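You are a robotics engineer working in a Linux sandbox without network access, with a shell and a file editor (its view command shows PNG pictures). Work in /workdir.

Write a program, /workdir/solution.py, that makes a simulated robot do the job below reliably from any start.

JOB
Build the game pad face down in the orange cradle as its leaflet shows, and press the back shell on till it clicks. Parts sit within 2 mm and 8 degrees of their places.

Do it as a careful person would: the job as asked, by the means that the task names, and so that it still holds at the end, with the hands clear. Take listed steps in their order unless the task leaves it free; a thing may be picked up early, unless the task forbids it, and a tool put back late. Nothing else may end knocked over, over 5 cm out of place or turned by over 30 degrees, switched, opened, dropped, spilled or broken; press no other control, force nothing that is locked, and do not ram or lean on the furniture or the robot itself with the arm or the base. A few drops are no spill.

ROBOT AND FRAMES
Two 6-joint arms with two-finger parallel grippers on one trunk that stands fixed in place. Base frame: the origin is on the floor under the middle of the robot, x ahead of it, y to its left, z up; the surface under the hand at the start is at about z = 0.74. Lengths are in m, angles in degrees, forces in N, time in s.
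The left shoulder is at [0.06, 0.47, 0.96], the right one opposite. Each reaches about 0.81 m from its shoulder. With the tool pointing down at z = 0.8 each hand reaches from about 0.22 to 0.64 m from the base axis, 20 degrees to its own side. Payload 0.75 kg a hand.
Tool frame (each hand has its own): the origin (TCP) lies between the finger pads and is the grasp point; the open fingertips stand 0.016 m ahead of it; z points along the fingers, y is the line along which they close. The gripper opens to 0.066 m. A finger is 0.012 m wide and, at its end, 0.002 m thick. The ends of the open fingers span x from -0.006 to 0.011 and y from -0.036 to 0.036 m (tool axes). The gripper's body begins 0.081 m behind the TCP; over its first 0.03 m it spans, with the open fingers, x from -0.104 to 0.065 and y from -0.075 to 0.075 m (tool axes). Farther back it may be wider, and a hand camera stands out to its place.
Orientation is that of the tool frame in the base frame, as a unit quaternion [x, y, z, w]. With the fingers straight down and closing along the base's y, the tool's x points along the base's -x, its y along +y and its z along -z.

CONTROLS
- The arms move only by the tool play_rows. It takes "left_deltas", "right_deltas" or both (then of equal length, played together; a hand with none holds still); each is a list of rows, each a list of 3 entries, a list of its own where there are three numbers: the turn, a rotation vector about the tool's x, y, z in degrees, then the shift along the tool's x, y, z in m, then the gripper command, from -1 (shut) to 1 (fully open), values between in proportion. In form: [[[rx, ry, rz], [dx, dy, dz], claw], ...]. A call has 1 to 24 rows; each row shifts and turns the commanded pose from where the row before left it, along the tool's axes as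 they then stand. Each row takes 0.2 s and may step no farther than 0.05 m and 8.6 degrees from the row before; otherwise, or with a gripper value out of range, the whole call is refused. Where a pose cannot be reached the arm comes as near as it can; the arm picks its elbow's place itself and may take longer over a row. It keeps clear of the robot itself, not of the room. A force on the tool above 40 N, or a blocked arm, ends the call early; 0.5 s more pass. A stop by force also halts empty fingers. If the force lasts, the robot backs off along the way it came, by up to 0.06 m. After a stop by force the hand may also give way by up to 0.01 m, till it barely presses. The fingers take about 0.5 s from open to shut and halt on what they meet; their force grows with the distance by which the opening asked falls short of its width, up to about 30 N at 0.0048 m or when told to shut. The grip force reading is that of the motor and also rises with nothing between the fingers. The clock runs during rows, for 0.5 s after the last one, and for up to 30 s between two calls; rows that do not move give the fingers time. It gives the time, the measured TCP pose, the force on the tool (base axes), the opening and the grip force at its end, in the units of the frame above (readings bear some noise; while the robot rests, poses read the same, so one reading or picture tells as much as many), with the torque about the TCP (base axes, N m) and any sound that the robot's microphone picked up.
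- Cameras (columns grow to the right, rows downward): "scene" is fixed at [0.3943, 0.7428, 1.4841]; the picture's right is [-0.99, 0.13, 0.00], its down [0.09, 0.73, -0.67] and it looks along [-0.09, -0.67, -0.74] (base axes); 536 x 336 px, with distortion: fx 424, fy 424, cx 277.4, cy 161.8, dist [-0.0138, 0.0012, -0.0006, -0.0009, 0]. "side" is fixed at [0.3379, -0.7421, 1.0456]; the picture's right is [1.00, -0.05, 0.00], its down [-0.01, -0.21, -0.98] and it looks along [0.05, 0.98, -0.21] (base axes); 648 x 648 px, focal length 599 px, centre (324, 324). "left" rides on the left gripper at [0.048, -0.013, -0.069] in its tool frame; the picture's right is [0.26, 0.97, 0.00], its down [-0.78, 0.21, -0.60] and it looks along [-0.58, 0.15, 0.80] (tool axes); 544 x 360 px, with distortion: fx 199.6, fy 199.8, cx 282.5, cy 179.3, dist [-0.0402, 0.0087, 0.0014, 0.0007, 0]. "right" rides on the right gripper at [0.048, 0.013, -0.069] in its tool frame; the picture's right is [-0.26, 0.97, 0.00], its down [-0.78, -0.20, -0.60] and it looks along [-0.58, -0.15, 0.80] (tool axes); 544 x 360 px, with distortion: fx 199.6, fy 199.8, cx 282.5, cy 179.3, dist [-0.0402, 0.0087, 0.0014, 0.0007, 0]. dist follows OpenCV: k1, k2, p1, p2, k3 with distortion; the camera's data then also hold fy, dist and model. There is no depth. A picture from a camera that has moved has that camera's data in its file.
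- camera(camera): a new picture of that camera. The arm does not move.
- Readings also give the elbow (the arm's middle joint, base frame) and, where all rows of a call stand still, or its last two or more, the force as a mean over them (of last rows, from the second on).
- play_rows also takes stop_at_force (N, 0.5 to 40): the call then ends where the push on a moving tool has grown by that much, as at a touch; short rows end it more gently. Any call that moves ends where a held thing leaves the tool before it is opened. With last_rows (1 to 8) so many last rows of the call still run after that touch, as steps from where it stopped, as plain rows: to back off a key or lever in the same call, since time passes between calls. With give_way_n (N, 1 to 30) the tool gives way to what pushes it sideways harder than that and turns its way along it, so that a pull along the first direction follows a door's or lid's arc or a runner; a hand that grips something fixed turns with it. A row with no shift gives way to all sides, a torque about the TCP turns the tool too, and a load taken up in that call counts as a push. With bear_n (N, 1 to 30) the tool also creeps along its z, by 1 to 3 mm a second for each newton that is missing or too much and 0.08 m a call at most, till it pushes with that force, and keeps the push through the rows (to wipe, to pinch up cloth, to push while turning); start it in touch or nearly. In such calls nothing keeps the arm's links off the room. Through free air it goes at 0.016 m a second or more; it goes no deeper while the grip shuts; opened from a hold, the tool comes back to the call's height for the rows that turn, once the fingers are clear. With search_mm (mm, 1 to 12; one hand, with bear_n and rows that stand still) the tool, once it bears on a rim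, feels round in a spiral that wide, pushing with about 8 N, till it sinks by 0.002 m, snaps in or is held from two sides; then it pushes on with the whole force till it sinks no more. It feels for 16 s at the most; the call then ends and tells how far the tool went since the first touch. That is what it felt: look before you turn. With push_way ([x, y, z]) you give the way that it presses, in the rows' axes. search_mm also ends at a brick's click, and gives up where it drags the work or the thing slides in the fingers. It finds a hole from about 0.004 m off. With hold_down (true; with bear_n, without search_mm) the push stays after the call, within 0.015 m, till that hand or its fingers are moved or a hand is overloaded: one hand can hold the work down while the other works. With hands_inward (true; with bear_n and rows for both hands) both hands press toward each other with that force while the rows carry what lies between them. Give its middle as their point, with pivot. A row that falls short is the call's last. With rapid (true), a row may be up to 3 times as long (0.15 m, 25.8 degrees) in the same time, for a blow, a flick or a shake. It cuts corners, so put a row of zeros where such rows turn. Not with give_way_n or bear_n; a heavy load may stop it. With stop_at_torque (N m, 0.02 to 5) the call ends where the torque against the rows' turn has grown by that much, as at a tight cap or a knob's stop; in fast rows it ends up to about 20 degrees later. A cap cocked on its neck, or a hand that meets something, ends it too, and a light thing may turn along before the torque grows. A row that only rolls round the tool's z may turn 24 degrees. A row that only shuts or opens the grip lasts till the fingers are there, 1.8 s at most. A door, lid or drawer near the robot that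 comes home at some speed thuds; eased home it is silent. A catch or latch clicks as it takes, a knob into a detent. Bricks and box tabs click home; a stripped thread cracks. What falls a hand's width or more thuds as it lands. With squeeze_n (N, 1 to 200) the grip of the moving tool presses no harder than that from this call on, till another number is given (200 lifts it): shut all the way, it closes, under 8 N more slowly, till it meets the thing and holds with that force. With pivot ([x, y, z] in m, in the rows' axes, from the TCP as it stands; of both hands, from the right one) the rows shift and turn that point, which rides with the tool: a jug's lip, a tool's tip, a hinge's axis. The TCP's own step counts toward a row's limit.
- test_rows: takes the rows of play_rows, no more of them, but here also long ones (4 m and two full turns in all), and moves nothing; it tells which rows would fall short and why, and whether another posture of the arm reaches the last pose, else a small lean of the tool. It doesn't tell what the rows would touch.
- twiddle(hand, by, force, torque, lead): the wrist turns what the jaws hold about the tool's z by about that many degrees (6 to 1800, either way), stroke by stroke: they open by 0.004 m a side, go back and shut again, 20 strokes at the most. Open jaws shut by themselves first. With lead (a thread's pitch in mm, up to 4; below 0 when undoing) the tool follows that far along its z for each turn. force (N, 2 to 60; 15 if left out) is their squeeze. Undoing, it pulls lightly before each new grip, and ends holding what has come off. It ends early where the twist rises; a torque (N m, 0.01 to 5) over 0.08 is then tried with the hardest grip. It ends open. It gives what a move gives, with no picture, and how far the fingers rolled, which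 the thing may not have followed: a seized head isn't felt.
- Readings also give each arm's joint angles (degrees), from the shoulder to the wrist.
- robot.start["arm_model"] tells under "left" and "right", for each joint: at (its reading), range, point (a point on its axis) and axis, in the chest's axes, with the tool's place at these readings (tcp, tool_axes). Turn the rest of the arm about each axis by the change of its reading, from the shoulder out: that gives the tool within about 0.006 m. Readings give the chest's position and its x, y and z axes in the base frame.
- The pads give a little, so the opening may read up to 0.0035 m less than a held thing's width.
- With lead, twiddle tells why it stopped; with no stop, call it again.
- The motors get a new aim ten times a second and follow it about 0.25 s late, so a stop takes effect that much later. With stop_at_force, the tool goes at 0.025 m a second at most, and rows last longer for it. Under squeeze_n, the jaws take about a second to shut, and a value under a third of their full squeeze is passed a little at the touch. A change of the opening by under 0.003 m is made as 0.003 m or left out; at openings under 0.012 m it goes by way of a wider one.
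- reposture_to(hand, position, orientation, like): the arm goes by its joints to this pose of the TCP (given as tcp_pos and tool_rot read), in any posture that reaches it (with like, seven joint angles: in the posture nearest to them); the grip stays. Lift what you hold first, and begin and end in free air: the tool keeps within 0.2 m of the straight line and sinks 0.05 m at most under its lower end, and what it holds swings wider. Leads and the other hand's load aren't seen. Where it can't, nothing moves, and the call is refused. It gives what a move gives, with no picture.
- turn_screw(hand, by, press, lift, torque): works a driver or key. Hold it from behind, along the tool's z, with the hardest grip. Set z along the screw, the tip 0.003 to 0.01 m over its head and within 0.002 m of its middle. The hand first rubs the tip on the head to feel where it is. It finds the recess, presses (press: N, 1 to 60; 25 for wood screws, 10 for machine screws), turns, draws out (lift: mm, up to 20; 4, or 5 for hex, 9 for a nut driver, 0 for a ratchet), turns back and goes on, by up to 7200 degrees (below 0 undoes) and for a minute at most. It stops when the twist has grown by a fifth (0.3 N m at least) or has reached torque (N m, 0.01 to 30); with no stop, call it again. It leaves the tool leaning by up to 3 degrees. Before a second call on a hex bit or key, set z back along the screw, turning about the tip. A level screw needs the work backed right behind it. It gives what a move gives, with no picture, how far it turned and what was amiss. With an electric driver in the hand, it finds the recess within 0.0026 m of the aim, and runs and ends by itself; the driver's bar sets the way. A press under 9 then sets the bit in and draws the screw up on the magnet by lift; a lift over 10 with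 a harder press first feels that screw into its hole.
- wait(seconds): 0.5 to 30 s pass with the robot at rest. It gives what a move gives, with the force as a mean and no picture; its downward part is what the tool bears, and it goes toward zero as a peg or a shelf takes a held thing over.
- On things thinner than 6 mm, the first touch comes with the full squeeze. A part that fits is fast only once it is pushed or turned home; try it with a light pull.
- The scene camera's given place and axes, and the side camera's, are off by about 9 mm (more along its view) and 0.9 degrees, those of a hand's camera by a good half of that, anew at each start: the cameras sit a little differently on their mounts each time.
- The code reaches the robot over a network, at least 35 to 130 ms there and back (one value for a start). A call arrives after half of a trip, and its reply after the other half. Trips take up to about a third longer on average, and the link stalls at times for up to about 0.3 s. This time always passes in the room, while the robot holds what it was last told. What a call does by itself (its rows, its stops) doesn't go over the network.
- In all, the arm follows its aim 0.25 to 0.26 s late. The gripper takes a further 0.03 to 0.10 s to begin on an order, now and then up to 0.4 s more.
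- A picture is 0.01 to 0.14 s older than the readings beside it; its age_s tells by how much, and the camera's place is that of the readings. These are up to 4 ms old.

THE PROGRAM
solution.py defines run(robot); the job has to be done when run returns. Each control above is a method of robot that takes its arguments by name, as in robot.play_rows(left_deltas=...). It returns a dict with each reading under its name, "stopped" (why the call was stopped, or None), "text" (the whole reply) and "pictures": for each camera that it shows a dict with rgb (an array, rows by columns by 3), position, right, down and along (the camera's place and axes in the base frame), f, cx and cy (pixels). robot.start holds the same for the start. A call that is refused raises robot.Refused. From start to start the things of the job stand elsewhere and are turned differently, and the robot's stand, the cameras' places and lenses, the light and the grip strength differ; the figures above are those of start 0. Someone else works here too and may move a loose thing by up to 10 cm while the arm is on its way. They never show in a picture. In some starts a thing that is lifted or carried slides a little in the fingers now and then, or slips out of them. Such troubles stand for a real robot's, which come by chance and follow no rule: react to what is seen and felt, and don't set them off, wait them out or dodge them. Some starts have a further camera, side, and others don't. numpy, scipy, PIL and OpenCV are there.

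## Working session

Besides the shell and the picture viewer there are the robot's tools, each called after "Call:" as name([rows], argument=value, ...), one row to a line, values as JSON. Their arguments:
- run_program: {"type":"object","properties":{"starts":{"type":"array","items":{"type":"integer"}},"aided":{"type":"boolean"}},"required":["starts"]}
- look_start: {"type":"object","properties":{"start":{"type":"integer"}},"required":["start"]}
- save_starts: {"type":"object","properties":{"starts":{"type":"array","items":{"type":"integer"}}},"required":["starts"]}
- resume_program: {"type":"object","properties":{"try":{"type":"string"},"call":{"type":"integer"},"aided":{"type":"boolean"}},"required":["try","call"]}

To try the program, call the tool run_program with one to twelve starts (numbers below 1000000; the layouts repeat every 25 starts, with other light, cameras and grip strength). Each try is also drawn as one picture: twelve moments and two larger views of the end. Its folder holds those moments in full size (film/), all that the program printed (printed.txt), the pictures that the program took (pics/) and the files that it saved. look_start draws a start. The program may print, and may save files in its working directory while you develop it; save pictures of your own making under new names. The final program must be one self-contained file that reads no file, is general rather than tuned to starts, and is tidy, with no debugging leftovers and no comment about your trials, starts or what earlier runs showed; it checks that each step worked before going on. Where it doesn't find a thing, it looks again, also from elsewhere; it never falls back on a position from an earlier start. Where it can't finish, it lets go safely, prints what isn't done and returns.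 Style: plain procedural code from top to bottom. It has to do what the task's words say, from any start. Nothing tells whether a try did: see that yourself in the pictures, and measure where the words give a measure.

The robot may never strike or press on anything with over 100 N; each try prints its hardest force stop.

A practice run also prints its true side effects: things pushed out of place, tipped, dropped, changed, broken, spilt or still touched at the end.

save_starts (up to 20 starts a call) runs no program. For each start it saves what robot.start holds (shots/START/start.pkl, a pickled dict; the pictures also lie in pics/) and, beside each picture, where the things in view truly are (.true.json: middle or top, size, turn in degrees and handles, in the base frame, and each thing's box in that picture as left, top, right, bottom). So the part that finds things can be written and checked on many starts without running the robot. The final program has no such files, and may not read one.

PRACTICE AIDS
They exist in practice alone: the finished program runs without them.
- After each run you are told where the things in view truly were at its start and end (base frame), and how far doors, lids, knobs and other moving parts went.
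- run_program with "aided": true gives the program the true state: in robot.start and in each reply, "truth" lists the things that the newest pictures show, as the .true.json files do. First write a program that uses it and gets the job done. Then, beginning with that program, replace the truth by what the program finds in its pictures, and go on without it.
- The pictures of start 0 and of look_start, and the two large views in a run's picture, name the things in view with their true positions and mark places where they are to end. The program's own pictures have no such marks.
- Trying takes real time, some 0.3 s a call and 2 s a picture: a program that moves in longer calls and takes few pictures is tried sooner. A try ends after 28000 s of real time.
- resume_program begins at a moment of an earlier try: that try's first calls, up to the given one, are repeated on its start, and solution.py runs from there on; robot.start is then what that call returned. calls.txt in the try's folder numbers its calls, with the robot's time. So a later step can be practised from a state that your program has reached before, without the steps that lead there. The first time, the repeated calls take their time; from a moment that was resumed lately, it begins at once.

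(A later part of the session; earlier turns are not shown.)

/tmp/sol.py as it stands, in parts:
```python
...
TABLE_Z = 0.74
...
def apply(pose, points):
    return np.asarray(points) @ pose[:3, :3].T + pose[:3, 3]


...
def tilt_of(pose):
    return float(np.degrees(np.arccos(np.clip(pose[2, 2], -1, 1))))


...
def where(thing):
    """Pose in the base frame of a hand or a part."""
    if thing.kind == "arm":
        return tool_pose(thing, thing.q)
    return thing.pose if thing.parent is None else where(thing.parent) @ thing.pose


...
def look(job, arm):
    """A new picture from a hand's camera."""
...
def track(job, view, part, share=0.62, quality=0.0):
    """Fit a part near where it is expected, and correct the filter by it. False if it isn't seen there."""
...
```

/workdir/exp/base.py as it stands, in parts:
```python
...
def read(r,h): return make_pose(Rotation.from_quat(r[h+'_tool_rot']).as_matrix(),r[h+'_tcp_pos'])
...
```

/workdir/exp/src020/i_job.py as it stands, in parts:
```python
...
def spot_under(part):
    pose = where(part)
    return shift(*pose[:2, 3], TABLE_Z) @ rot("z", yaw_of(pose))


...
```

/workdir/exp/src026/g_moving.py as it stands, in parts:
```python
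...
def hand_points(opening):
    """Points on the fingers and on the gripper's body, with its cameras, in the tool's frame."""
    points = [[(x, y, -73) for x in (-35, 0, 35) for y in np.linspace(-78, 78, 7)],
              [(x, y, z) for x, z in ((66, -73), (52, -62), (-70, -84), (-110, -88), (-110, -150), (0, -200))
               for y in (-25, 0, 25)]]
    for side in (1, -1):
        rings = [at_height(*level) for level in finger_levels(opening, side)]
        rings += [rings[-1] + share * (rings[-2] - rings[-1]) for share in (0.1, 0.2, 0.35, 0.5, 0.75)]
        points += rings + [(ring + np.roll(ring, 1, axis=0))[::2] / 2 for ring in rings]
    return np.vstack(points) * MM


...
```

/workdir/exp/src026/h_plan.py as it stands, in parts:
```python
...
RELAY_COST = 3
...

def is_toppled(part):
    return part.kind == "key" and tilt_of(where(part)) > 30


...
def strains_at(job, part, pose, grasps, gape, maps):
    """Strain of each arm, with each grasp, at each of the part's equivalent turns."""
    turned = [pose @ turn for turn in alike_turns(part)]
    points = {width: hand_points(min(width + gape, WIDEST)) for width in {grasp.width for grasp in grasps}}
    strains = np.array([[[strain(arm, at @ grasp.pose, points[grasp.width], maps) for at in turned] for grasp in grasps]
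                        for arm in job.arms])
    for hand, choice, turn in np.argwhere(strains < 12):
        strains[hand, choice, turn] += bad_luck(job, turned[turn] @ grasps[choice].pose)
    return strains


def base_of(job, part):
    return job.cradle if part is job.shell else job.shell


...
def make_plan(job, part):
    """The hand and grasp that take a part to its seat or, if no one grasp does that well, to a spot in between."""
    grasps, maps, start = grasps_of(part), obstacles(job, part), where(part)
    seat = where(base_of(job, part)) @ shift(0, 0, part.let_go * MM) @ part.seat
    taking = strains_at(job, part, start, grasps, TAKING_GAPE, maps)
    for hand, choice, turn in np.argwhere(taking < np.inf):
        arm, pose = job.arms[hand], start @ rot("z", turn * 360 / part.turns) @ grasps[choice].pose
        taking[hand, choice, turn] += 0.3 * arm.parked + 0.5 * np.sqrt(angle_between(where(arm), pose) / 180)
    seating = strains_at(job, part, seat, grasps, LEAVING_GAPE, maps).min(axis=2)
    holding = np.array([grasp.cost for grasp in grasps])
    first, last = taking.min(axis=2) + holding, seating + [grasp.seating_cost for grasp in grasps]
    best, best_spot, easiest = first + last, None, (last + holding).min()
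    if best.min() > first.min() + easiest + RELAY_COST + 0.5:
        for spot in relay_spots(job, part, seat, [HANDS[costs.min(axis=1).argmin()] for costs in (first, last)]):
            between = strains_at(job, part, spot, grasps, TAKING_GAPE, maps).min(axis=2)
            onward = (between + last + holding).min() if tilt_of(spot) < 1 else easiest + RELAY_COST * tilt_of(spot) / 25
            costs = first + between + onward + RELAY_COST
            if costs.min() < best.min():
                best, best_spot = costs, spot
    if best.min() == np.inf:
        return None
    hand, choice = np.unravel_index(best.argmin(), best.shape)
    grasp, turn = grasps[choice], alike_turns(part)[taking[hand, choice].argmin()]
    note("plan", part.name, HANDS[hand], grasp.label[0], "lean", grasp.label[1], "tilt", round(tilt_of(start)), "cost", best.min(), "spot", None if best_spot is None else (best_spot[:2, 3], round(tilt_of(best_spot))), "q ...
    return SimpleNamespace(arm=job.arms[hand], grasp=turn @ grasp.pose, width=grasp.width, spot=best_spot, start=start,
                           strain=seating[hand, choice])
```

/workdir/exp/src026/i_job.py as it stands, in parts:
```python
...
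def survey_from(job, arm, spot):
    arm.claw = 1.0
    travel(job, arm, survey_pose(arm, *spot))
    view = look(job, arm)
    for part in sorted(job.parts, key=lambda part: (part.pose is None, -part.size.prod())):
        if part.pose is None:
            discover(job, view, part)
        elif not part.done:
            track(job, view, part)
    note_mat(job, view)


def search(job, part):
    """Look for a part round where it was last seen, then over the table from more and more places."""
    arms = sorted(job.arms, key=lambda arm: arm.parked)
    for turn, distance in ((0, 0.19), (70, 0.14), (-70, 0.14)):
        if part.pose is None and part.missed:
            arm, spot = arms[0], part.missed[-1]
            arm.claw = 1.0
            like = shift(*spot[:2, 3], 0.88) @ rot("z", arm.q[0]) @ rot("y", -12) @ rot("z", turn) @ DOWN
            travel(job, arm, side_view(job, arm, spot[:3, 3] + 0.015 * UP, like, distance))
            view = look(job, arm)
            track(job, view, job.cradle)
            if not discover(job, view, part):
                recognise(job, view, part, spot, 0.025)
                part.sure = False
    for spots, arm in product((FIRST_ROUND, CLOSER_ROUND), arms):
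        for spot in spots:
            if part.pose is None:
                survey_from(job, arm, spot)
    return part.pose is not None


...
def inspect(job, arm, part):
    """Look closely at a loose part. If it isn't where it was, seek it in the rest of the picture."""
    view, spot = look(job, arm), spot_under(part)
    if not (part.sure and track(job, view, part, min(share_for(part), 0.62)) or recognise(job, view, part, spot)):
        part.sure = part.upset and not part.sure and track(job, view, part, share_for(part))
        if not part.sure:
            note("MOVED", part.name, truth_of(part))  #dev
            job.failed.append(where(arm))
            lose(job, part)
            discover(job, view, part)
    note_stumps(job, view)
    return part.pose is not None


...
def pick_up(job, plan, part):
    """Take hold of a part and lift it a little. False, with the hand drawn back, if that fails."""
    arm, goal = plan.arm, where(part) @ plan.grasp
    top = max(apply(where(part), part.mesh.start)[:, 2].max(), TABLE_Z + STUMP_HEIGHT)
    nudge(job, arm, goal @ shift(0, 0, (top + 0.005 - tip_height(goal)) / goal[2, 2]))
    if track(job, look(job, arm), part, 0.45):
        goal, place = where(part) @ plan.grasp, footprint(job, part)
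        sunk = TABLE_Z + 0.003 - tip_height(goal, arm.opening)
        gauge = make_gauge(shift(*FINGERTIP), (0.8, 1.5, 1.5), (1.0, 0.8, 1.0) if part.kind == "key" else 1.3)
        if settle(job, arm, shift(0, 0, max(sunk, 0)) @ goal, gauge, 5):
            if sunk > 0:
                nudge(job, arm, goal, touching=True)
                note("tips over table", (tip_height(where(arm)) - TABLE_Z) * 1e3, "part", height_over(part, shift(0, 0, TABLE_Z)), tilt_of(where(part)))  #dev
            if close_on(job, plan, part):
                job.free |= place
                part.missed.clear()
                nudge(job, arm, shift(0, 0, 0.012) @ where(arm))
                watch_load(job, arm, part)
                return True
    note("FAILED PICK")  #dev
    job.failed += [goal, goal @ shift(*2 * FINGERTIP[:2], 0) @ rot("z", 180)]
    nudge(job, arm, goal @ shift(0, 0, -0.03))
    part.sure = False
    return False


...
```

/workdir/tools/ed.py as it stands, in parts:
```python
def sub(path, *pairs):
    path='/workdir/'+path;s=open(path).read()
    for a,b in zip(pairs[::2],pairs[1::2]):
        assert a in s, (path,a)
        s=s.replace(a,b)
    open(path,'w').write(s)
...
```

```bash
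cd /workdir && cat src/c_models.py src/a_kin.py
```

```text
# ---------------------------------------------------------------- the game pad, its cradle and the fingers

PAINT = {"mat": (96, 135, 116), "vague": (30, 30, 30), "finger": (30, 32, 30), "navy": (72, 80, 108),
         "cradle": (205, 125, 62), "steel": (170, 170, 170), "black": (58, 57, 60), "charcoal": (78, 78, 84),
         "yellow": (220, 185, 70), "orange": (225, 125, 55), "teal": (50, 155, 150), "purple": (130, 70, 175),
         "white": (215, 213, 205), "grey": (145, 145, 150), "lime": (120, 190, 118), "pink": (222, 140, 160),
         "green": (55, 140, 85)}
BUTTON_COLOURS = ("orange", "teal", "white", "purple")
BUTTON_HOLES = ((-55, 10), (-35, 10), (-55, -10), (-35, -10))
FINGERTIP = np.array([4.9, 0, 16.46]) * MM


def pin(x, y, boss, boss_top, width, waist, top):
    levels = [(circle(size, x, y, 12), z) for size, z in ((width, boss_top), (width, waist), (0.54 * width, top))]
    return slab("navy", circle(boss, x, y, 16), 3, boss_top) + loft("navy", levels)


def front_shell_faces(ring_colours):
    inside = rounded(159.1, 49.1, 8.4)
    round_holes = [circle(12, x, y) for x, y in BUTTON_HOLES]
    menu_holes = [box(12.45, 6.05, x, -11) for x in (-9.5, 9.5)]
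    cross_holes = [cross(26.7, 9.7, 45)]
    faces = (slab("navy", rounded(168, 58.1, 12.9), 0, 14, [inside])
             + slab("navy", rounded(162.2, 52.3, 10), 14, 16.6, [inside])
             + slab("navy", inside, 0, 3, round_holes + menu_holes + cross_holes)
             + slab("navy", rounded(38, 38, 1.5, -45), 3, 8.9, round_holes)
             + slab("navy", rounded(38, 12, 1.5, 0, -11), 3, 8.9, menu_holes)
             + slab("navy", rounded(32, 32, 1.5, 45), 3, 8.9, cross_holes))
    for colour, (x, y), hole in zip(ring_colours, BUTTON_HOLES, round_holes):
        faces += slab(colour, circle(17.7, x, y), 8.9, 9.1, [hole])
    for x, y in ((45, 19), (45, -19), (-45, 19), (-45, -19), (12, 3), (-12, 3)):
        faces += pin(x, y, 5.6, 11.5, 3.15, 12.3, 16.1)
    return faces + pin(72, 6, 8, 16.1, 4, 21, 23) + pin(-72, 6, 8, 16.1, 4, 21, 23)


def guide(length, width, x, y, outward):
    """A block of the cradle with its inner top edge cut away."""
    foot, (dx, dy) = box(length, width, x, y), 2.5 * np.array(outward)
    top = box(length - abs(dx), width - abs(dy), x + dx / 2, y + dy / 2)
    return loft("cradle", [(foot, 5), (foot, 14.3), (top, 17.4)])


def cradle_faces():
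    faces = slab("cradle", rounded(200, 84, 6), 0, 5)
    for end in (-1, 1):
        faces += slab("cradle", box(18, 58, 75 * end), 5, 11) + slab("cradle", box(6, 6.6, 0, 25.6 * end), 5, 11)
        faces += guide(7, 28, 88 * end, 0, (end, 0))
        for side in (-1, 1):
            faces += slab("steel", circle(5.6, 93.1 * end, 34 * side, 16), 5, 6.2)
            faces += guide(16, 7, 64.1 * end, 33 * side, (0, side))
    return faces


def key_faces(colour, stem, flange, stem_length, height):
    return slab(colour, stem, 0, stem_length) + slab(colour, flange, stem_length, height)


def pad_faces(colour, length, width, holes, domes):
    faces = slab(colour, rounded(length, width, 3), 0, 2, [circle(3.7, x, y, 12) for x, y in holes])
    for x, y in domes:
        faces += loft(colour, [(circle(11.4, x, y, 16), 2), (circle(5.8, x, y, 16), 3.95)])
        faces += slab("black", circle(4.8, x, y, 12), 3.95, 4.1)
    return faces


def board_faces():
    return (slab("green", rounded(153, 43, 5), 0, 1.8, [circle(4.65, x, 6, 16) for x in (-72, 72)])
            + slab("white", box(27.8, 13.8, 0, 11), 1.8, 10.8) + slab("steel", circle(20, 38, -6), 1.8, 6.7)
            + slab("black", box(20, 5.6, -36, -8), 1.8, 5))


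def back_shell_faces():
    outline = rounded(168, 58, 12.8)
    return loft("charcoal", [(outline, 0), (outline, 16), (rounded(167.6, 57.6, 12.8), 16.8)])


def finger_levels(opening, side):
    """Cross sections of one finger in the tool's frame, from its root to its tip."""
    sections = ((-68, -26, 24, 7, 27), (-51, -23, 30, 6, 25), (-40, -19.5, 28, 5.3, 21), (-30, -15.5, 20, 4.4, 18),
                (-20, -13.04, 17.12, 3.49, 14.1), (16.46, 0, 9.87, -0.06, 1.69))
    return [(box(front - rear, thick, (front + rear) / 2, side * (opening / MM / 2 + gap + thick / 2)), z)
            for z, rear, front, gap, thick in sections]


def finger_mesh(opening):
    faces = []
    for side in (1, -1):
        levels = finger_levels(opening, side)
        faces += loft("finger", levels[-2:]) + loft("vague", levels[:-1])
    return make_mesh(faces)


# Lengths in mm. bite: how far the fingertips pass the point gripped; floor: the lowest they may come, over the
# part's foot; play: how well it is lined up over its guides. Heights over the seat: it meets the guides at gate,
# surely is in them below inside, is released at let_go and is never aimed under lowest. squeeze: the grip in N.
KINDS = {
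    "cradle": {},
    "shell": dict(bite=4, floor=3, play=1.0, gate=6.4, inside=3.5, let_go=0.8, lowest=-1.2, squeeze=25),
    "key": dict(bite=3.5, floor=5, play=0.5, gate=12.4, inside=9.6, let_go=7.7, lowest=6.8, squeeze=30),
    "pad": dict(bite=2.5, floor=-1.5, play=0.7, gate=4.6, inside=2.8, let_go=1.5, lowest=-0.5, squeeze=10),
    "board": dict(bite=3, floor=3.5, play=0.7, gate=6.9, inside=3.5, let_go=1, lowest=-1, squeeze=20),
    "lid": dict(bite=4, floor=4, play=0.5, gate=2.6, inside=1.9, let_go=1.3, lowest=-0.7, squeeze=25),
}


def make_part(name, kind, faces, turns, seat, grips):
    """turns: how many turns about z look alike; grips: (x, y, z, turn of the hand, width)."""
    mesh = make_mesh(faces)
    return SimpleNamespace(name=name, kind=kind, mesh=mesh, paint=faces[0][0], size=np.ptp(mesh.start, axis=0),
                           turns=turns, seat=shift(*np.array(seat) * MM), grips=grips, pose=None, parent=None,
                           sure=False, upset=False, done=False, tries=0, missed=[], **KINDS[kind])


def make_parts():
    """The cradle, then the parts in the order of the leaflet."""
    across = [(x, 0, 9, turn, 58) for turn in (0, 180) for x in (0, -20, 20, -38, 38)]
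    pins = (0, 19), (0, -19)
    sides = [(0, y, 1, 90, 38) for y in (0, -6, 6, -10, 10)] + [(x, 0, 1, 0, 46) for x in (0, -8, 8)]
    menu_key = key_faces("yellow", box(11.4, 5.2), box(15, 9.4), 11.4, 13.8)
    return [
        make_part("cradle", "cradle", cradle_faces(), 2, (0, 0, 0), []),
        make_part("front shell", "shell", front_shell_faces(["steel"] * 4), 1, (0, 0, 11), across),
        *[make_part(name, "key", menu_key, 2, (x, -11, -2.5), [(0, 0, 12.6, 0, 9.4), (0, 0, 12.6, 90, 15)])
          for name, x in (("first menu key", -9.5), ("second menu key", 9.5))],
        make_part("direction key", "key", key_faces("black", cross(25.3, 8.3), circle(30, corners=32), 12.4, 14.6),
                  4, (45, 0, -3.5), [(0, 0, 13.5, turn, 30) for turn in range(0, 90, 15)]),
        *[make_part(colour + " button", "key", key_faces(colour, circle(11), circle(15), 12.4, 14.4),
                    24, (0, 0, -3.3), [(0, 0, 13.4, 0, 15)]) for colour in BUTTON_COLOURS],
        make_part("menu contact pad", "pad", pad_faces("pink", 36, 26, ((12, 8), (-12, 8)), ((9.5, -6), (-9.5, -6))),
                  1, (0, -5, 11.5), [(0, y, 1, turn, 36) for y in (6.5, 3, 0, -4) for turn in (90, 270)]
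                  + [(x, 0, 1, turn, 26) for x in (0, -7, 7) for turn in (0, 180)]),
        make_part("direction contact pad", "pad", pad_faces("grey", 38, 46, pins, circle(2, corners=4) * (10, 9.5)),
                  2, (45, 0, 11.5), sides),
        make_part("button contact pad", "pad", pad_faces("lime", 38, 46, pins, box(20, 20)), 2, (-45, 0, 11.5), sides),
        make_part("circuit board", "board", board_faces(), 1, (0, 0, 16.1),
                  [(0, 11, 7, turn, 27.8 if turn % 180 else 13.8) for turn in range(0, 360, 90)]),
        make_part("back shell", "lid", back_shell_faces(), 2, (0, 0, 14), across[:5]),
    ]

from itertools import permutations, product
from types import SimpleNamespace

import cv2
import numpy as np
from scipy.spatial.transform import Rotation

MM = 0.001
TABLE_Z = 0.74
HANDS = ("left", "right")
UP = np.array([0.0, 0.0, 1.0])


# ---------------------------------------------------------------- poses

def rot(axis, degrees):
    c, s = np.cos(np.radians(degrees)), np.sin(np.radians(degrees))
    i, j = {"x": (1, 2), "y": (2, 0), "z": (0, 1)}[axis]
    pose = np.eye(4)
    pose[i, i], pose[i, j], pose[j, i], pose[j, j] = c, -s, s, c
    return pose


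def shift(x, y, z):
    pose = np.eye(4)
    pose[:3, 3] = x, y, z
    return pose


def make_pose(axes, origin):
    pose = np.eye(4)
    pose[:3, :3], pose[:3, 3] = axes, origin
    return pose


def inverse(pose):
    return make_pose(pose[:3, :3].T, -pose[:3, :3].T @ pose[:3, 3])


def apply(pose, points):
    return np.asarray(points) @ pose[:3, :3].T + pose[:3, 3]


def from_twist(twist):
    """Pose of a rotation vector (radians) followed by a translation."""
    return make_pose(cv2.Rodrigues(np.array(twist[:3], float))[0], twist[3:])


def to_twist(pose):
    return np.r_[Rotation.from_matrix(pose[:3, :3]).as_rotvec(), pose[:3, 3]]


def adjoint(pose):
    """Matrix that takes a small twist from the pose's own frame to the frame it is given in."""
    matrix = np.kron(np.eye(2), pose[:3, :3])
    matrix[3:, :3] = np.cross(pose[:3, 3], pose[:3, :3].T).T
    return matrix


def twist_scale(degrees, millimetres):
    return np.r_[np.radians(np.ones(3) * degrees), np.ones(3) * millimetres * MM]


def variance(degrees, millimetres):
    return np.diag(twist_scale(degrees, millimetres) ** 2)


def norm(vector):
    return float(np.linalg.norm(vector))


def wrap(degrees, period=360.0):
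    return (degrees + period / 2) % period - period / 2


def yaw_of(pose):
    return float(np.degrees(np.arctan2(pose[1, 0], pose[0, 0])))


def tilt_of(pose):
    return float(np.degrees(np.arccos(np.clip(pose[2, 2], -1, 1))))


def angle_between(a, b):
    return float(np.degrees(np.arccos(np.clip((np.sum(a[:3, :3] * b[:3, :3]) - 1) / 2, -1, 1))))


# ---------------------------------------------------------------- arm kinematics

SHOULDER = {"left": np.array([0.06, 0.47, 0.96]), "right": np.array([0.06, -0.47, 0.96])}
UPPER_ARM, FOREARM, HAND_LENGTH, UPPER_ARM_BEND = 0.3059, 0.3, 0.2, 11.23
JOINT_LOW = np.array([-110.0, -60.0, 25.0, -95.0, 16.0, -168.0])
JOINT_HIGH = np.array([110.0, 67.0, 160.0, 95.0, 118.0, 168.0])
DOWN = rot("y", 180)


def forward(hand, q):
    """Tool pose for the six moving joints (degrees, signs as on the right arm)."""
    upper, fore = np.radians(q[1] + UPPER_ARM_BEND), np.radians(q[1] + q[2])
    wrist = shift(UPPER_ARM * np.sin(upper) + FOREARM * np.sin(fore), 0,
                  UPPER_ARM * np.cos(upper) + FOREARM * np.cos(fore))
    return (shift(*SHOULDER[hand]) @ rot("z", q[0]) @ wrist @ rot("y", q[1] + q[2]) @ rot("z", q[3])
            @ rot("y", q[4]) @ rot("z", q[5]) @ shift(0, 0, HAND_LENGTH))


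def joints_for(hand, pose):
    """Joint angles (elbow up) that give a tool pose, or that stretch toward it if it is too far away."""
    wrist = pose[:3, 3] - HAND_LENGTH * pose[:3, 2] - SHOULDER[hand]
    cosine = np.clip((wrist @ wrist - UPPER_ARM ** 2 - FOREARM ** 2) / (2 * UPPER_ARM * FOREARM), -1, 0.99)
    bend = np.arccos(cosine)
    upper = (np.arctan2(np.hypot(wrist[0], wrist[1]), wrist[2])
             - np.arctan2(FOREARM * np.sin(bend), UPPER_ARM + FOREARM * cosine))
    waist = np.degrees(np.arctan2(wrist[1], wrist[0]))
    shoulder, elbow = np.degrees(upper) - UPPER_ARM_BEND, np.degrees(bend) + UPPER_ARM_BEND
    m = (rot("z", waist) @ rot("y", shoulder + elbow))[:3, :3].T @ pose[:3, :3]
    wrist_angles = np.arctan2(m[1, 2], m[0, 2]), np.arccos(np.clip(m[2, 2], -1, 1)), np.arctan2(m[2, 1], -m[2, 0])
    return np.r_[waist, shoulder, elbow, np.degrees(wrist_angles)]


def slopes_of(function, values):
    """How the pose that a function gives twists, in its own frame, with each of the values."""
    back = inverse(function(values))
    return np.array([to_twist(back @ function(values + step)) for step in 1e-4 * np.eye(len(values))]).T / 1e-4


def gravity_loads(q):
    """The weight's torque on each joint, in arbitrary units."""
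    def height(angles):
        tool = forward("right", angles)
        return (UPPER_ARM * np.cos(np.radians(angles[1] + UPPER_ARM_BEND))
                + 1.6 * (tool[2, 3] - HAND_LENGTH * tool[2, 2]) + 0.1 * tool[2, 2])

    return (height(q) - np.array([height(q + step) for step in 0.01 * np.eye(6)])) / np.radians(0.01)
```

```bash
cd /workdir && cat src/d_vision.py src/b_mesh.py; cat tools/build.py; cat exp/devhooks.py
```

```text
# ---------------------------------------------------------------- drawing the model as a camera would see it

FINE = 2
FINGERS = -2
MAT = -1


def make_view(picture):
    """The picture without lens distortion, at FINE times its size."""
    rows, columns = picture["rgb"].shape[:2]
    lens = np.array([[picture["f"], 0, picture["cx"]], [0, picture.get("fy", picture["f"]), picture["cy"]], [0, 0, 1]])
    focal, centre = picture["f"] * FINE, np.array([picture["cx"], picture["cy"]]) * FINE
    ideal = np.array([[focal, 0, centre[0]], [0, focal, centre[1]], [0, 0, 1]])
    maps = cv2.initUndistortRectifyMap(lens, np.array(picture.get("dist", np.zeros(5)), float), None, ideal,
                                       (columns * FINE, rows * FINE), cv2.CV_32FC1)
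    image = cv2.remap(picture["rgb"].astype(np.float32), *maps, cv2.INTER_CUBIC, borderMode=cv2.BORDER_REPLICATE)
    return SimpleNamespace(image=image, focal=focal, centre=centre, size=np.array(image.shape[1::-1]))


def project(view, points):
    return points[..., :2] / np.maximum(points[..., 2:], 0.002) * view.focal + view.centre


def rays(view, pixels):
    return np.concatenate([(pixels - view.centre) / view.focal, np.ones(np.shape(pixels)[:-1] + (1,))], axis=-1)


def counted(first, counts):
    """Which run each entry belongs to, and its value, for runs first, first + 1, ... of these lengths."""
    run = np.repeat(np.arange(len(counts)), counts)
    return run, np.arange(len(run)) + np.repeat(first - np.cumsum(counts) + counts, counts)


def render(view, bodies, corner, size, zoom=1.0):
    """Rasterise (owner, mesh, pose in the camera) bodies: the face and 1 / depth at each pixel of a window."""
    width, height = int(size[0] * zoom), int(size[1] * zoom)
    lens = SimpleNamespace(focal=view.focal * zoom, centre=(view.centre - corner + 0.5) * zoom - 0.5)
    nearest = np.zeros(width * height, np.int64)
    owners, paints, normals = [[MAT]], [[0]], [np.zeros((1, 3))]
    for owner, mesh, pose in bodies:
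        normal = mesh.normal @ pose[:3, :3].T
        offset = np.sum(normal * apply(pose, mesh.middle), axis=1)
        facing = offset[mesh.face] < -1e-6
        a, b, face = apply(pose, mesh.start[facing]), apply(pose, mesh.end[facing]), mesh.face[facing]
        cut = (a[:, 2] < 0.002) != (b[:, 2] < 0.002)
        knee = a[cut] + (b[cut] - a[cut]) * (0.002 - a[cut, 2:]) / (b[cut, 2:] - a[cut, 2:])
        a, b = project(lens, np.vstack([a[~cut], a[cut], knee])), project(lens, np.vstack([b[~cut], knee, b[cut]]))
        face = np.r_[face[~cut], face[cut], face[cut]]
        ends = np.clip(np.ceil(np.sort(np.c_[a[:, 1], b[:, 1]])), 0, height).astype(int)
        edge, row = counted(ends[:, 0], ends[:, 1] - ends[:, 0])
        x = a[edge, 0] + (row - a[edge, 1]) * (b - a)[edge, 0] / (b - a)[edge, 1]
        order = np.lexsort((x, row, face[edge]))
        x = np.clip(np.ceil(x[order]), 0, width).astype(int).reshape(-1, 2)
        row, face = row[order[::2]], face[edge[order[::2]]]
        plane = normal[face] / offset[face, None] * 1e7
        near = np.sum(plane * rays(lens, np.c_[x[:, 0], row]), axis=1).astype(np.int64) << 16
        slope = (plane[:, 0] / lens.focal).astype(np.int64) << 16
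        span, step = counted(0, x[:, 1] - x[:, 0])
        np.maximum.at(nearest, (row * width + x[:, 0])[span] + step,
                      (near + face + sum(map(len, owners)))[span] + slope[span] * step)
        owners.append([owner] * len(normal))
        paints.append(mesh.paint)
        normals.append(normal * mesh.light)
    nearest = nearest.reshape(height, width)
    return SimpleNamespace(face=(nearest & 0xFFFF).astype(np.int32), near=(nearest >> 16).astype(np.float32) / 1e7,
                           owner=np.concatenate(owners), paint=np.concatenate(paints), normal=np.vstack(normals))


def shade(drawing, up):
    """Expected colour of each face under light from above."""
    level = np.where(drawing.owner == MAT, 1.0, drawing.normal @ up)
    return (np.array(list(PAINT.values()))[drawing.paint] * (0.6 + 0.4 * level[:, None])).astype(np.float32)


def sums_by(index, values, count):
    return np.stack([np.bincount(index, values[:, c], count) for c in range(values.shape[1])], axis=1)


def adapt_colours(drawing, colour, image, inner):
    """Face colours as the picture shows them at the inner pixels; thin faces follow others of their paint."""
    face = drawing.face[inner]
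    seen, area = sums_by(face, image[inner], len(colour)), np.bincount(face, minlength=len(colour))[:, None]
    expected = colour * area
    gain = (seen.sum() + 1) / (expected.sum() + 1)
    paint_gain = ((sums_by(drawing.paint, seen, len(PAINT)) + 500 * gain)
                  / (sums_by(drawing.paint, expected, len(PAINT)) + 500))
    return ((seen + 6 * colour * paint_gain[drawing.paint]) / (area + 6)).astype(np.float32)


def grow(mask, pixels):
    return cv2.dilate(mask.astype(np.uint8), np.ones((2 * pixels + 1,) * 2, np.uint8)) > 0


def slopes(image):
    return cv2.Sobel(image, cv2.CV_32F, 1, 0, scale=1 / 8), cv2.Sobel(image, cv2.CV_32F, 0, 1, scale=1 / 8)


def window_for(view, bodies, owner, margin):
    """Corner and size of the part of the picture round a body, or None if it is out of view."""
    points = np.vstack([apply(pose, mesh.start) for who, mesh, pose in bodies if who == owner])
    pixels = project(view, points)
    low = np.maximum(pixels.min(axis=0) - margin, 0).astype(int) // 4 * 4
    high = np.minimum(pixels.max(axis=0) + margin, view.size).astype(int) // 4 * 4
    return (low, high - low) if points[:, 2].max() > 0.02 and np.all(high - low >= 16) else None


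def cut_out(view, corner, size):
    return view.image[corner[1]:corner[1] + size[1], corner[0]:corner[0] + size[0]]


# ---------------------------------------------------------------- matching the drawing to the picture

CLOSE_SEARCH = ((10, True), (5, True))
WIDE_SEARCH = ((16, False), (8, True), (5, True))
PLAIN_EDGE = np.exp(-np.arange(-5, 6) ** 2 / 6).astype(np.float32)


def edge_field(image):
    """Colour gradients, saturated so that faint and strong edges count nearly alike."""
    field = np.dstack(slopes(cv2.GaussianBlur(image, (0, 0), 0.9)))
    return field / np.sqrt(np.sum(field ** 2, axis=2, keepdims=True) + 36)


def best_shift(view, bodies, owner, up, reach):
    """Slide the first body, level, over the picture by up to reach pixels: the best score and its pose there."""
    window, pose = window_for(view, bodies, owner, 8), bodies[0][2]
    if window is None:
        return 0.0, pose
    corner, size = window
    step = 4 if size.prod() > 60000 else 2
    reach = int(np.ceil(reach / step))
    drawing = render(view, bodies, corner, size, 2 / step)
    who = drawing.owner[drawing.face[::2, ::2]]
    drawn = edge_field(cv2.resize(shade(drawing, up)[drawing.face], None, fx=0.5, fy=0.5, interpolation=cv2.INTER_AREA))
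    drawn *= (grow(who == owner, 1) & ~(grow(who == FINGERS, 2) & (owner != FINGERS)))[..., None]
    around = size + 2 * reach * step
    seen = cv2.getRectSubPix(view.image, tuple(map(int, around)), tuple(map(float, corner + (size - 1) / 2)))
    seen = edge_field(cv2.resize(seen, tuple(map(int, around // step)), interpolation=cv2.INTER_AREA))
    score = sum(cv2.matchTemplate(seen[..., c:c + 3].copy(), drawn[..., c:c + 3].copy(), cv2.TM_CCORR) for c in (0, 3))
    pixels = (np.array(np.unravel_index(score.argmax(), score.shape))[::-1] - reach) * step
    edge = (who == owner) & (np.sum(drawn ** 2, axis=2) > 0.3)
    if not edge.any():
        return 0.0, pose
    middle = rays(view, corner + step * np.argwhere(edge).mean(axis=0)[::-1]) / drawing.near[::2, ::2][edge].mean()
    ray = rays(view, project(view, middle) + pixels)
    return float(score.max() / (np.sum(drawn ** 2) + 5)), shift(*ray * (up @ middle) / (up @ ray) - middle) @ pose


def profiles(image, pixels, normals, half):
    """Colour slopes across edges, averaged a little along them."""
    across = np.arange(-half - 1, half + 2)[None, :, None] * normals[:, None]
    total = 0
    for side in (-2, 0, 2):
        places = (pixels[:, None] + across + side * normals[:, None, ::-1] * (1, -1)).astype(np.float32)
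        total = total + cv2.remap(image, places, None, cv2.INTER_LINEAR, borderMode=cv2.BORDER_REPLICATE)
    return (total[:, 2:] - total[:, :-2]) / 6


def match_edges(view, bodies, owner, up, reach, adapt):
    """Points on the body's drawn edges, and how well the picture fits at each offset across them."""
    window = window_for(view, bodies, owner, 14)
    if window is None:
        return None
    corner, size = window
    drawing = render(view, bodies, corner, size)
    colour = shade(drawing, up)
    sharp = colour[drawing.face]
    jump = np.zeros(drawing.face.shape, bool)
    jump[:, 1:] |= cv2.transform(cv2.absdiff(sharp[:, 1:], sharp[:, :-1]), np.ones((1, 3))) > 18
    jump[1:] |= cv2.transform(cv2.absdiff(sharp[1:], sharp[:-1]), np.ones((1, 3))) > 18
    who = drawing.owner[drawing.face]
    vague = drawing.paint[drawing.face] == list(PAINT).index("vague")
    usable = jump & grow(who == owner, 1) & ~grow(vague | (who == FINGERS) & (owner != FINGERS), 6)
    row, column = np.nonzero(usable[8:-8, 8:-8])
    keep = np.unique(row // 3 * size[0] + column // 3, return_index=True)[1]
    keep = keep[np.linspace(0, len(keep) - 1, min(len(keep), 1200)).astype(int)]
    row, column = row[keep] + 8, column[keep] + 8
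    beside = np.array([(0, 0), (0, -1), (-1, 0)])
    side = beside[drawing.near[row[:, None] + beside[:, 0], column[:, None] + beside[:, 1]].argmax(axis=1)]
    row, column = row + side[:, 0], column + side[:, 1]
    own = who[row, column] == owner
    row, column = row[own], column[own]
    if len(row) < 12:
        return None
    inner = ~grow(jump, 2)
    adapted = adapt_colours(drawing, colour, cut_out(view, corner, size), inner)
    faces = drawing.face[inner & (who == owner)]
    tint = np.median(off_colour(adapted[faces], colour[faces])) if len(faces) else 0.0
    colour = adapted if adapt else colour
    if size.prod() < 50000:
        drawn = cv2.resize(colour[render(view, bodies, corner, size, 2).face], None, fx=0.5, fy=0.5,
                           interpolation=cv2.INTER_AREA)
    else:
        drawn = colour[drawing.face]
    dx, dy = slopes(cv2.GaussianBlur(sharp, (0, 0), 1.5))
    patch = np.mgrid[-2:3, -2:3].reshape(2, 1, -1)
    dx, dy = (d[row[:, None] + patch[0], column[:, None] + patch[1]] for d in (dx, dy))
    angle = 0.5 * np.arctan2(2 * np.sum(dx * dy, axis=(1, 2)), np.sum(dx * dx - dy * dy, axis=(1, 2)))
    normals, pixels = np.c_[np.cos(angle), np.sin(angle)], np.c_[column, row].astype(float)
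    taper = np.hanning(13)[1:-1].astype(np.float32)
    model = profiles(cv2.GaussianBlur(drawn, (0, 0), 1.4), pixels, normals, 5)
    seen = profiles(view.image, pixels + corner, normals, 5 + reach)
    seen = np.lib.stride_tricks.sliding_window_view(seen, len(taper), axis=1)
    shared = np.einsum("nsck,nkc->ns", seen, model * taper[:, None])
    seen_power = np.einsum("nsck,nsck,k->ns", seen, seen, taper)
    model_power = np.einsum("nkc,nkc,k->n", model, model, taper)[:, None]
    fit = shared / np.sqrt((seen_power + 0.08 * model_power + 15) * (model_power + 15))
    if adapt:
        step = np.einsum("nsck,k->nsc", seen, PLAIN_EDGE * taper) / np.sqrt(PLAIN_EDGE ** 2 @ taper)
        single = np.sum(np.einsum("nkc,k->nc", model, PLAIN_EDGE * taper) ** 2, axis=1)[:, None] + 15
        single = single > 0.85 * model_power * (PLAIN_EDGE ** 2 @ taper)
        fit = np.maximum(fit, 0.75 * single * np.linalg.norm(step, axis=2) / np.sqrt(seen_power + 20))
    points = rays(view, pixels + corner) / drawing.near[row, column, None]
    return SimpleNamespace(points=points, pixels=pixels + corner, normals=normals, fit=fit, tint=float(tint))


def off_colour(seen, painted):
    """How far colours are from their paint, allowing for shade and for glare."""
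    seen, painted = ((colours + 8) / np.sum(colours + 8, axis=-1, keepdims=True) - 1 / 3 for colours in (seen, painted))
    strength = np.sum(seen * painted, axis=-1, keepdims=True) / (np.sum(painted ** 2, axis=-1, keepdims=True) + 1e-9)
    return np.linalg.norm(seen - np.clip(strength, 0.4, 1.4) * painted, axis=-1)


def edge_offsets(edges, expected, spread):
    """For each edge point the best fitting offset near the expected one, and how well it fits."""
    reach = edges.fit.shape[1] // 2
    before, fit, after = edges.fit[:, :-2], edges.fit[:, 1:-1], edges.fit[:, 2:]
    offsets = np.arange(1 - reach, reach) + 0.5 * (after - before) / np.maximum(2 * fit - before - after, 1e-6)
    merit = np.where((fit >= before) & (fit > after), fit, 0) / (1 + ((offsets - expected[:, None]) / spread) ** 2 / 4)
    best = np.arange(len(fit)), merit.argmax(axis=1)
    return np.where(merit[best] > 0, offsets[best], 0), np.where(merit[best] > 0, fit[best], 0)


def edge_motion(view, edges, pose, local):
    """How far edge points have moved across their edges at this pose, and how that changes with the pose."""
    points = apply(pose, local)
    moved = np.sum((project(view, points) - edges.pixels) * edges.normals, axis=1)
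    along = np.c_[edges.normals, -np.sum(edges.normals * points[:, :2], axis=1) / points[:, 2]]
    along = (along * view.focal / points[:, 2:]) @ pose[:3, :3]
    return moved, np.c_[np.cross(local, along), along]


def fit_pose(view, bodies, owner, up, pose, prior, doubt, passes):
    """Refine a body's pose in the camera from the picture's edges, given a prior pose and its covariance."""
    stiffness, drawn_at = np.linalg.inv(doubt), next(p for who, _, p in bodies if who == owner)
    for reach, adapt in passes:
        moved = [(who, mesh, pose @ inverse(drawn_at) @ p if who == owner else p) for who, mesh, p in bodies]
        edges = match_edges(view, moved, owner, up, reach, adapt)
        if edges is None:
            return None
        local = apply(inverse(pose), edges.points)
        noise = 0.6 ** 2 * (1 + len(local) / 100)
        for spread in np.geomspace(reach / 2, 0.7, 8):
            expected, jacobian = edge_motion(view, edges, pose, local)
            offsets, fit = edge_offsets(edges, expected, spread)
            error = offsets - expected
            weight = np.clip(fit * 2 - 0.8, 0, 1) ** 2 / (1 + (error / spread / 1.5) ** 2) ** 2
            information = jacobian.T @ (jacobian * weight[:, None]) / noise
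            pull = jacobian.T @ (weight * error) / noise
            step = np.linalg.solve(information + stiffness, pull - stiffness @ to_twist(inverse(prior) @ pose))
            pose = pose @ from_twist(step)
    good = (fit > 0.55) & (np.abs(error) < 1.5)
    telling = (jacobian[:, 2:5] / (np.abs(local[:, :2]).max(), 1, 1) * edges.points[:, 2:] / view.focal) ** 2
    return SimpleNamespace(pose=pose, information=information, pull=pull - information @ step, share=good.mean(),
                           count=int(good.sum()), tint=edges.tint, quality=float(weight.mean()),
                           support=(good @ telling + 1) / (telling.sum(axis=0) + 1))


# ---------------------------------------------------------------- shapes (mm, in each thing's own frame)

def box(length, width, x=0.0, y=0.0):
    return np.array([(1, -1), (1, 1), (-1, 1), (-1, -1)]) * (length / 2, width / 2) + (x, y)


def circle(diameter, x=0.0, y=0.0, corners=24):
    angles = np.arange(corners) * 2 * np.pi / corners
    return np.c_[np.cos(angles), np.sin(angles)] * diameter / 2 + (x, y)


def rounded(length, width, radius, x=0.0, y=0.0):
    angles = np.radians(np.add.outer([-90, 0, 90, 180], np.linspace(0, 90, 5))).ravel()
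    centres = np.repeat(box(length - 2 * radius, width - 2 * radius, x, y), 5, axis=0)
    return centres + radius * np.c_[np.cos(angles), np.sin(angles)]


def cross(span, arm, x=0.0, y=0.0):
    corners = np.outer(1j ** np.arange(4), [span - arm * 1j, span + arm * 1j, arm + arm * 1j]).ravel() / 2
    return np.c_[corners.real + x, corners.imag + y]


def at_height(outline, z):
    return np.c_[outline, np.full(len(outline), z)]


def walls(lower, upper):
    return [[np.array([lower[i - 1], lower[i], upper[i], upper[i - 1]])] for i in range(len(lower))]


def loft(colour, levels, holes=()):
    """Faces of a solid through (outline, height) levels, with holes right through it."""
    rings = [at_height(outline, z) for outline, z in levels]
    low = [at_height(hole, levels[0][1]) for hole in holes]
    high = [at_height(hole, levels[-1][1]) for hole in holes]
    faces = [[rings[-1]] + high, [rings[0][::-1]] + low]
    for lower, upper in zip(rings, rings[1:]):
        faces += walls(lower, upper)
    for lower, upper in zip(low, high):
        faces += walls(lower[::-1], upper[::-1])
    return [(colour, loops) for loops in faces]


def slab(colour, outline, bottom, top, holes=()):
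    return loft(colour, [(outline, bottom), (outline, top)], holes)


def make_mesh(faces):
    """Arrays (m) of the edges and planes of a list of (colour, loops) faces."""
    loops = [(i, loop * MM) for i, (_, face) in enumerate(faces) for loop in face]
    normal = np.array([np.cross(face[0], np.roll(face[0], -1, axis=0)).sum(axis=0) for _, face in faces])
    return SimpleNamespace(
        start=np.vstack([loop for _, loop in loops]),
        end=np.vstack([np.roll(loop, -1, axis=0) for _, loop in loops]),
        face=np.concatenate([np.full(len(loop), i) for i, loop in loops]),
        normal=normal / np.linalg.norm(normal, axis=1, keepdims=True),
        middle=np.array([face[0].mean(axis=0) * MM for _, face in faces]),
        paint=np.array([list(PAINT).index(colour) for colour, _ in faces]), light=1.0)

import glob,sys,re
def build(final=False,extra=()):
    s="\n\n".join(open(f).read().strip('\n')+"\n" for f in sorted(glob.glob('/workdir/src/*.py'))+list(extra))
    if final: return "".join(l for l in s.splitlines(True) if not l.rstrip().endswith('#dev'))
    return s+open('/workdir/exp/devhooks.py').read()
if __name__=='__main__':
    s=build('final' in sys.argv,[a for a in sys.argv[1:] if a.endswith('.py')])
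    for a in sys.argv[1:]:
        if a.endswith('.pkl'):
            import zlib,base64,pickle,os
            b=open(a,'rb').read();s+=f"import zlib,base64\nRESUME=zlib.decompress(base64.b64decode({base64.b64encode(zlib.compress(b))}))\n"
            t=pickle.loads(b)['reply']['time_s'];L=[l.split() for l in open(os.path.dirname(a)+'/calls.txt') if l[0].isdigit()]
            i=min(range(len(L)),key=lambda i:abs(float(L[i][1])-t)+10*(L[i][3]=='camera'))
            while i+1<len(L) and L[i+1][3]=='camera': i+=1
            print('resume at call',L[i])
    compile(s,'solution.py','exec')
    open('/workdir/solution.py','w').write(s);print(s.count('\n'),'lines')


import pickle as _pickle, time as _time, os as _os, traceback as _tb
np.set_printoptions(precision=2, suppress=True, linewidth=200)
DEV = SimpleNamespace(calls=[], notes=[], leads=[], fits=[], replay=False, hook=None, job=None)
_U = np.array([57.296] * 3 + [1e3] * 3)
def note(*a):
    s = f"[{len(DEV.calls)}] " + " ".join(f"{x:.2f}" if isinstance(x, (float, np.floating)) else str(x) for x in a)
    DEV.notes.append(s)
def note_fit(what, job, view, part, fit, pose):
    if DEV.hook: DEV.hook(what, job, view, part, fit, pose)
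    if fit is None: return note("  " + what, part.name, "none")
    note("  " + what, part.name, f"s{fit.share:.2f} q{fit.quality:.2f} n{fit.count} t{fit.tint:.2f} d{norm(fit.pose[:3, 3]):.2f}", to_twist(inverse(pose) @ fit.pose) * _U)
    DEV.fits.append(dict(call=len(DEV.calls), what=what, name=part.name, hand=view.arm.hand, q=view.arm.q, eye=view.arm.eye, held=getattr(load_of(job, view.arm), 'name', None), fit=vars(fit), prior=pose, opening=view.arm.opening, gains=view.arm.gains, world=world_in(view), others={p.name: where(p) for p in job.parts if p.pose is not None}))
def note_lead(arm, step, miss):
    DEV.leads.append((arm.hand, arm.q, joints_for(arm.hand, arm.command), step, miss, len(DEV.calls)))
RESUME = None
def _truth(part):
    n = {'circuit board': 'pad circuit board'}.get(part.name, 'menu key' if 'menu key' in part.name else 'pad button' if part.name.endswith('button') else part.name)
    T = [t for t in (DEV.calls[-1][2].get('truth') or []) if t['name'] == n] if DEV.calls and not isinstance(DEV.calls[-1][2], str) else []
    return min(T, key=lambda t: norm(t['centre'] - where(part)[:3, 3])) if T and part.pose is not None else None
def truth_of(part):
    t = _truth(part)
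    return f"TRUE {[round(x * 1e3) for x in t['centre']]} y{t['yaw']:.0f} t{t['tilt']}" if t else ""
def true_done(part):
    t = _truth(part)
    return bool(t) and t['foot_top_z'][0] < .7535 + (part.seat[2, 3] if part.kind != 'shell' else 0) and t['tilt'] < 8 and t['foot_top_z'][0] > .745
def checkpoint(job, part):
    note("=====", part.name, "t", job.reply["time_s"])
    if not DEV.replay:
        d = dict(vars(job)); d.pop("robot"); d["reply"] = dict(job.reply); d["bare"] = np.packbits(job.bare)
        _pickle.dump(d, open(f"ck_{job.parts.index(part) if 0 else [p.name for p in job.parts].index(part.name)}.pkl", "wb"))
def resumed(robot):
    if RESUME is None: return None
    d = _pickle.loads(RESUME); d["bare"] = np.unpackbits(d["bare"]).reshape(MAP_SIZE) > 0
    DEV.job = SimpleNamespace(robot=robot, **d)
    for p, n in zip(DEV.job.parts, make_parts()):
        for k, v in vars(n).items():
            if k in KINDS[n.kind] or k == "grips" or not hasattr(p, k) or k == "mesh" and p.kind != "shell": setattr(p, k, v)
        if not hasattr(p.mesh, "light"): p.mesh.light = 1.0
    if not hasattr(DEV.job, "riders"): DEV.job.riders = []
    return DEV.job
_begin, _look_round = begin, look_round
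def begin(robot):
    DEV.job = resumed(robot) or _begin(robot)
    return DEV.job
def look_round(job):
    return RESUME is not None or _look_round(job)
class _Rec:
    def __init__(s, robot): s.r = robot; s.start = robot.start; s.Refused = robot.Refused
    def __getattr__(s, name):
        def f(**kw):
            try: r = getattr(s.r, name)(**kw)
            except s.r.Refused as e:
                DEV.calls.append((name, kw, str(e))); note("REFUSED", name, e); raise
            c = dict(r)
            if c.get('pictures'): c['pictures'] = {k: {**p, 'rgb': cv2.imencode('.png', p['rgb'])[1]} for k, p in c['pictures'].items()}
            DEV.calls.append((name, kw, c))
            odd = [l for l in r.get('text', '').split('\n') if name != 'camera' and 'every row' not in l and not l.startswith(('time_s', 'left', 'right', 'chest', 'stops so far'))]
            if odd: note("TEXT", name, " | ".join(odd)[:300])
            return r
        return f
_run = run
def run(robot):
    t = _time.time(); c = _time.process_time()
    try: _run(_Rec(robot))
    except Exception:
        note(_tb.format_exc()); raise
    finally:
        if not DEV.replay:
            note("real", _time.time() - t, "cpu", _time.process_time() - c)
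            open('notes.txt', 'w').write("\n".join(DEV.notes) + "\n")
            _pickle.dump(dict(start=dict(robot.start), calls=DEV.calls, leads=DEV.leads, fits=DEV.fits, resume=RESUME), open('log.pkl', 'wb'))
```

```bash
cd /workdir && cat tools/sum.py; cat tools/ed.py; cat tools/n.sh; ls runs | tail -30; df -h . | tail -1; nproc
```

```text
import sys,glob,re
for d in sorted(glob.glob(f'/workdir/runs/{sys.argv[1]}*'),key=lambda d:int(d.split('start')[1])):
    try: T=open(d+'/notes.txt').read()
    except: print(d,'no notes');continue
    o=[]
    for s in re.split(r'(?=^\[\d+\] =====)',T,flags=re.M):
        L=s.strip().split('\n');m=re.match(r'\[(\d+)\] ===== (.*) t',L[0]);name=''.join(w[:3] for w in m[2].split()[::2]) if m else 'survey'
        ev=''
        for l in L:
            n=re.match(r'\[(\d+)\]',l);n=n[1] if n else ''
            for k,c in (('] closed','c'),('] put down','D'),('at gate','g'),('  rub','r'),('SLIPPED','s'),('LOST',f'<LOST{n}>'),('STOP None',f'<reach{n}>'),('FAILED PICK',f'<nopick{n}>'),('MOVED',f'<moved{n}>'),('REFUSED',f'<ref{n}>'),('PRESS','p'),('Traceback','<CRASH>'),('EVENT',f'<{l.split("EVENT")[-1].strip()[:14]} {n}>')):
                if k in l: ev+=c
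            if 'STOP' in l and 'STOP None' not in l: ev+=f'<force{n}>'
            if 'RESULT' in l and ' True' not in l: ev+=f'<no{n}>'
            if 'heard' in l: ev+='('+l.split('heard:')[1].strip()[:12]+')'
        if ev!='cg' and ev: o.append(f"{name}@{m[1] if m else 0}:{ev}")
    r=re.search(r"RINGS \((.*?)\)",T)
    print(d.split('/')[-1],''.join(w[1] for w in r[1].split()) if r else '',' '.join(o),'|',L[-1])
def sub(path, *pairs):
    path='/workdir/'+path;s=open(path).read()
    for a,b in zip(pairs[::2],pairs[1::2]):
        assert a in s, (path,a)
        s=s.replace(a,b)
    open(path,'w').write(s)
def put(path, name, new):
    "replace the top-level function of that name"
    import re
    path='/workdir/'+path;s=open(path).read();a=s.index('\ndef '+name+'(')+1;m=re.compile(r'\n\n\n(?=\S)').search(s,a);b=m.end() if m else len(s)
    open(path,'w').write(s[:a]+(new.strip('\n')+'\n\n\n' if new else '')+s[b:])
#!/bin/bash
# n.sh RUN_startS from to [grep -vE pattern]
awk -F'[][]' -v a=$2 -v b=$3 '$2>=a && $2<=b' /workdir/runs/$1/notes.txt | grep -vE "${4:-^$}" | tr -s ' ' | sed 's/\[ /[/g; s/ \]/]/g' | cut -c1-${5:-170}
022_start102
023_start100
023_start102
023_start103
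023_start104
023_start116
023_start117
023_start121
023_start147
024_start201
024_start205
024_start206
024_start207
024_start209
024_start210
024_start211
024_start212
024_start213
024_start214
024_start215
024_start219
025_start207
026_start201
026_start205
026_start206
026_start207
026_start210
026_start212
026_start213
026_start215
/dev/vda        252G  9.4G   72G  12% /
2
```

```bash
cd /workdir && cat > /tmp/e.py <<'EOF'
exec(open('/workdir/tools/ed.py').read())
sub('src/g_moving.py',
'''    """Points on the fingers and on the gripper's body, with its cameras, in the tool's frame."""
    points = [[(x, y, -73) for x in (-35, 0, 35) for y in np.linspace(-78, 78, 7)],
              [(x, y, z) for x, z in ((66, -73), (52, -62), (-70, -84), (-110, -88), (-110, -150), (0, -200))
               for y in (-25, 0, 25)]]
''',
'''    """Points on the fingers and on the gripper's body, with its camera and room to draw back, in the tool's frame."""
    outline = ((52, -62), (66, -73), (68, -95), (68, -120), (64, -145), (40, -175), (0, -200),
               (-110, -170), (-110, -130), (-110, -88), (-70, -84))
    points = [[(x, y, -73) for x in (-35, 0, 35) for y in np.linspace(-78, 78, 7)],
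              [(x, y, z) for x, z in outline for y in (-25, 0, 25)]]
''')
sub('src/i_job.py',
'''def search(job, part):''',
'''def look_at(job, arm, part):
    """A picture of a loose part. One that was upset may lie in the assembly, so that is followed as well."""
    view = look(job, arm)
    if part.upset:
        track(job, view, base_of(job, part))
    return view


def search(job, part):''',
'''            view = look(job, arm)
            track(job, view, job.cradle)
            if not discover''','''            view = look_at(job, arm, part)
            if not discover''',
'''view, spot = look(job, arm), spot_under(part)''','''view, spot = look_at(job, arm, part), spot_under(part)''',
'''    if track(job, look(job, arm), part, 0.45):''','''    if track(job, look_at(job, arm, part), part, 0.45):''')
sub('src/h_plan.py',
'np.argwhere(strains < 12)','np.argwhere(strains < np.inf)',
'''    if best.min() > first.min() + easiest + RELAY_COST + 0.5:
''','''    if best.min() > first.min() + easiest + RELAY_COST + 0.5:
        toppled_cost = RELAY_COST / (25 if foot_of(part) < TABLE_Z + 0.004 else 100)
''',
'easiest + RELAY_COST * tilt_of(spot) / 25','easiest + toppled_cost * tilt_of(spot)',
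'''def is_toppled(part):''','''def foot_of(part):
    return float(apply(where(part), part.mesh.start)[:, 2].min())


def is_toppled(part):''')
EOF
python /tmp/e.py && python tools/build.py && cp -r src exp/src027
```

```text
1991 lines
```

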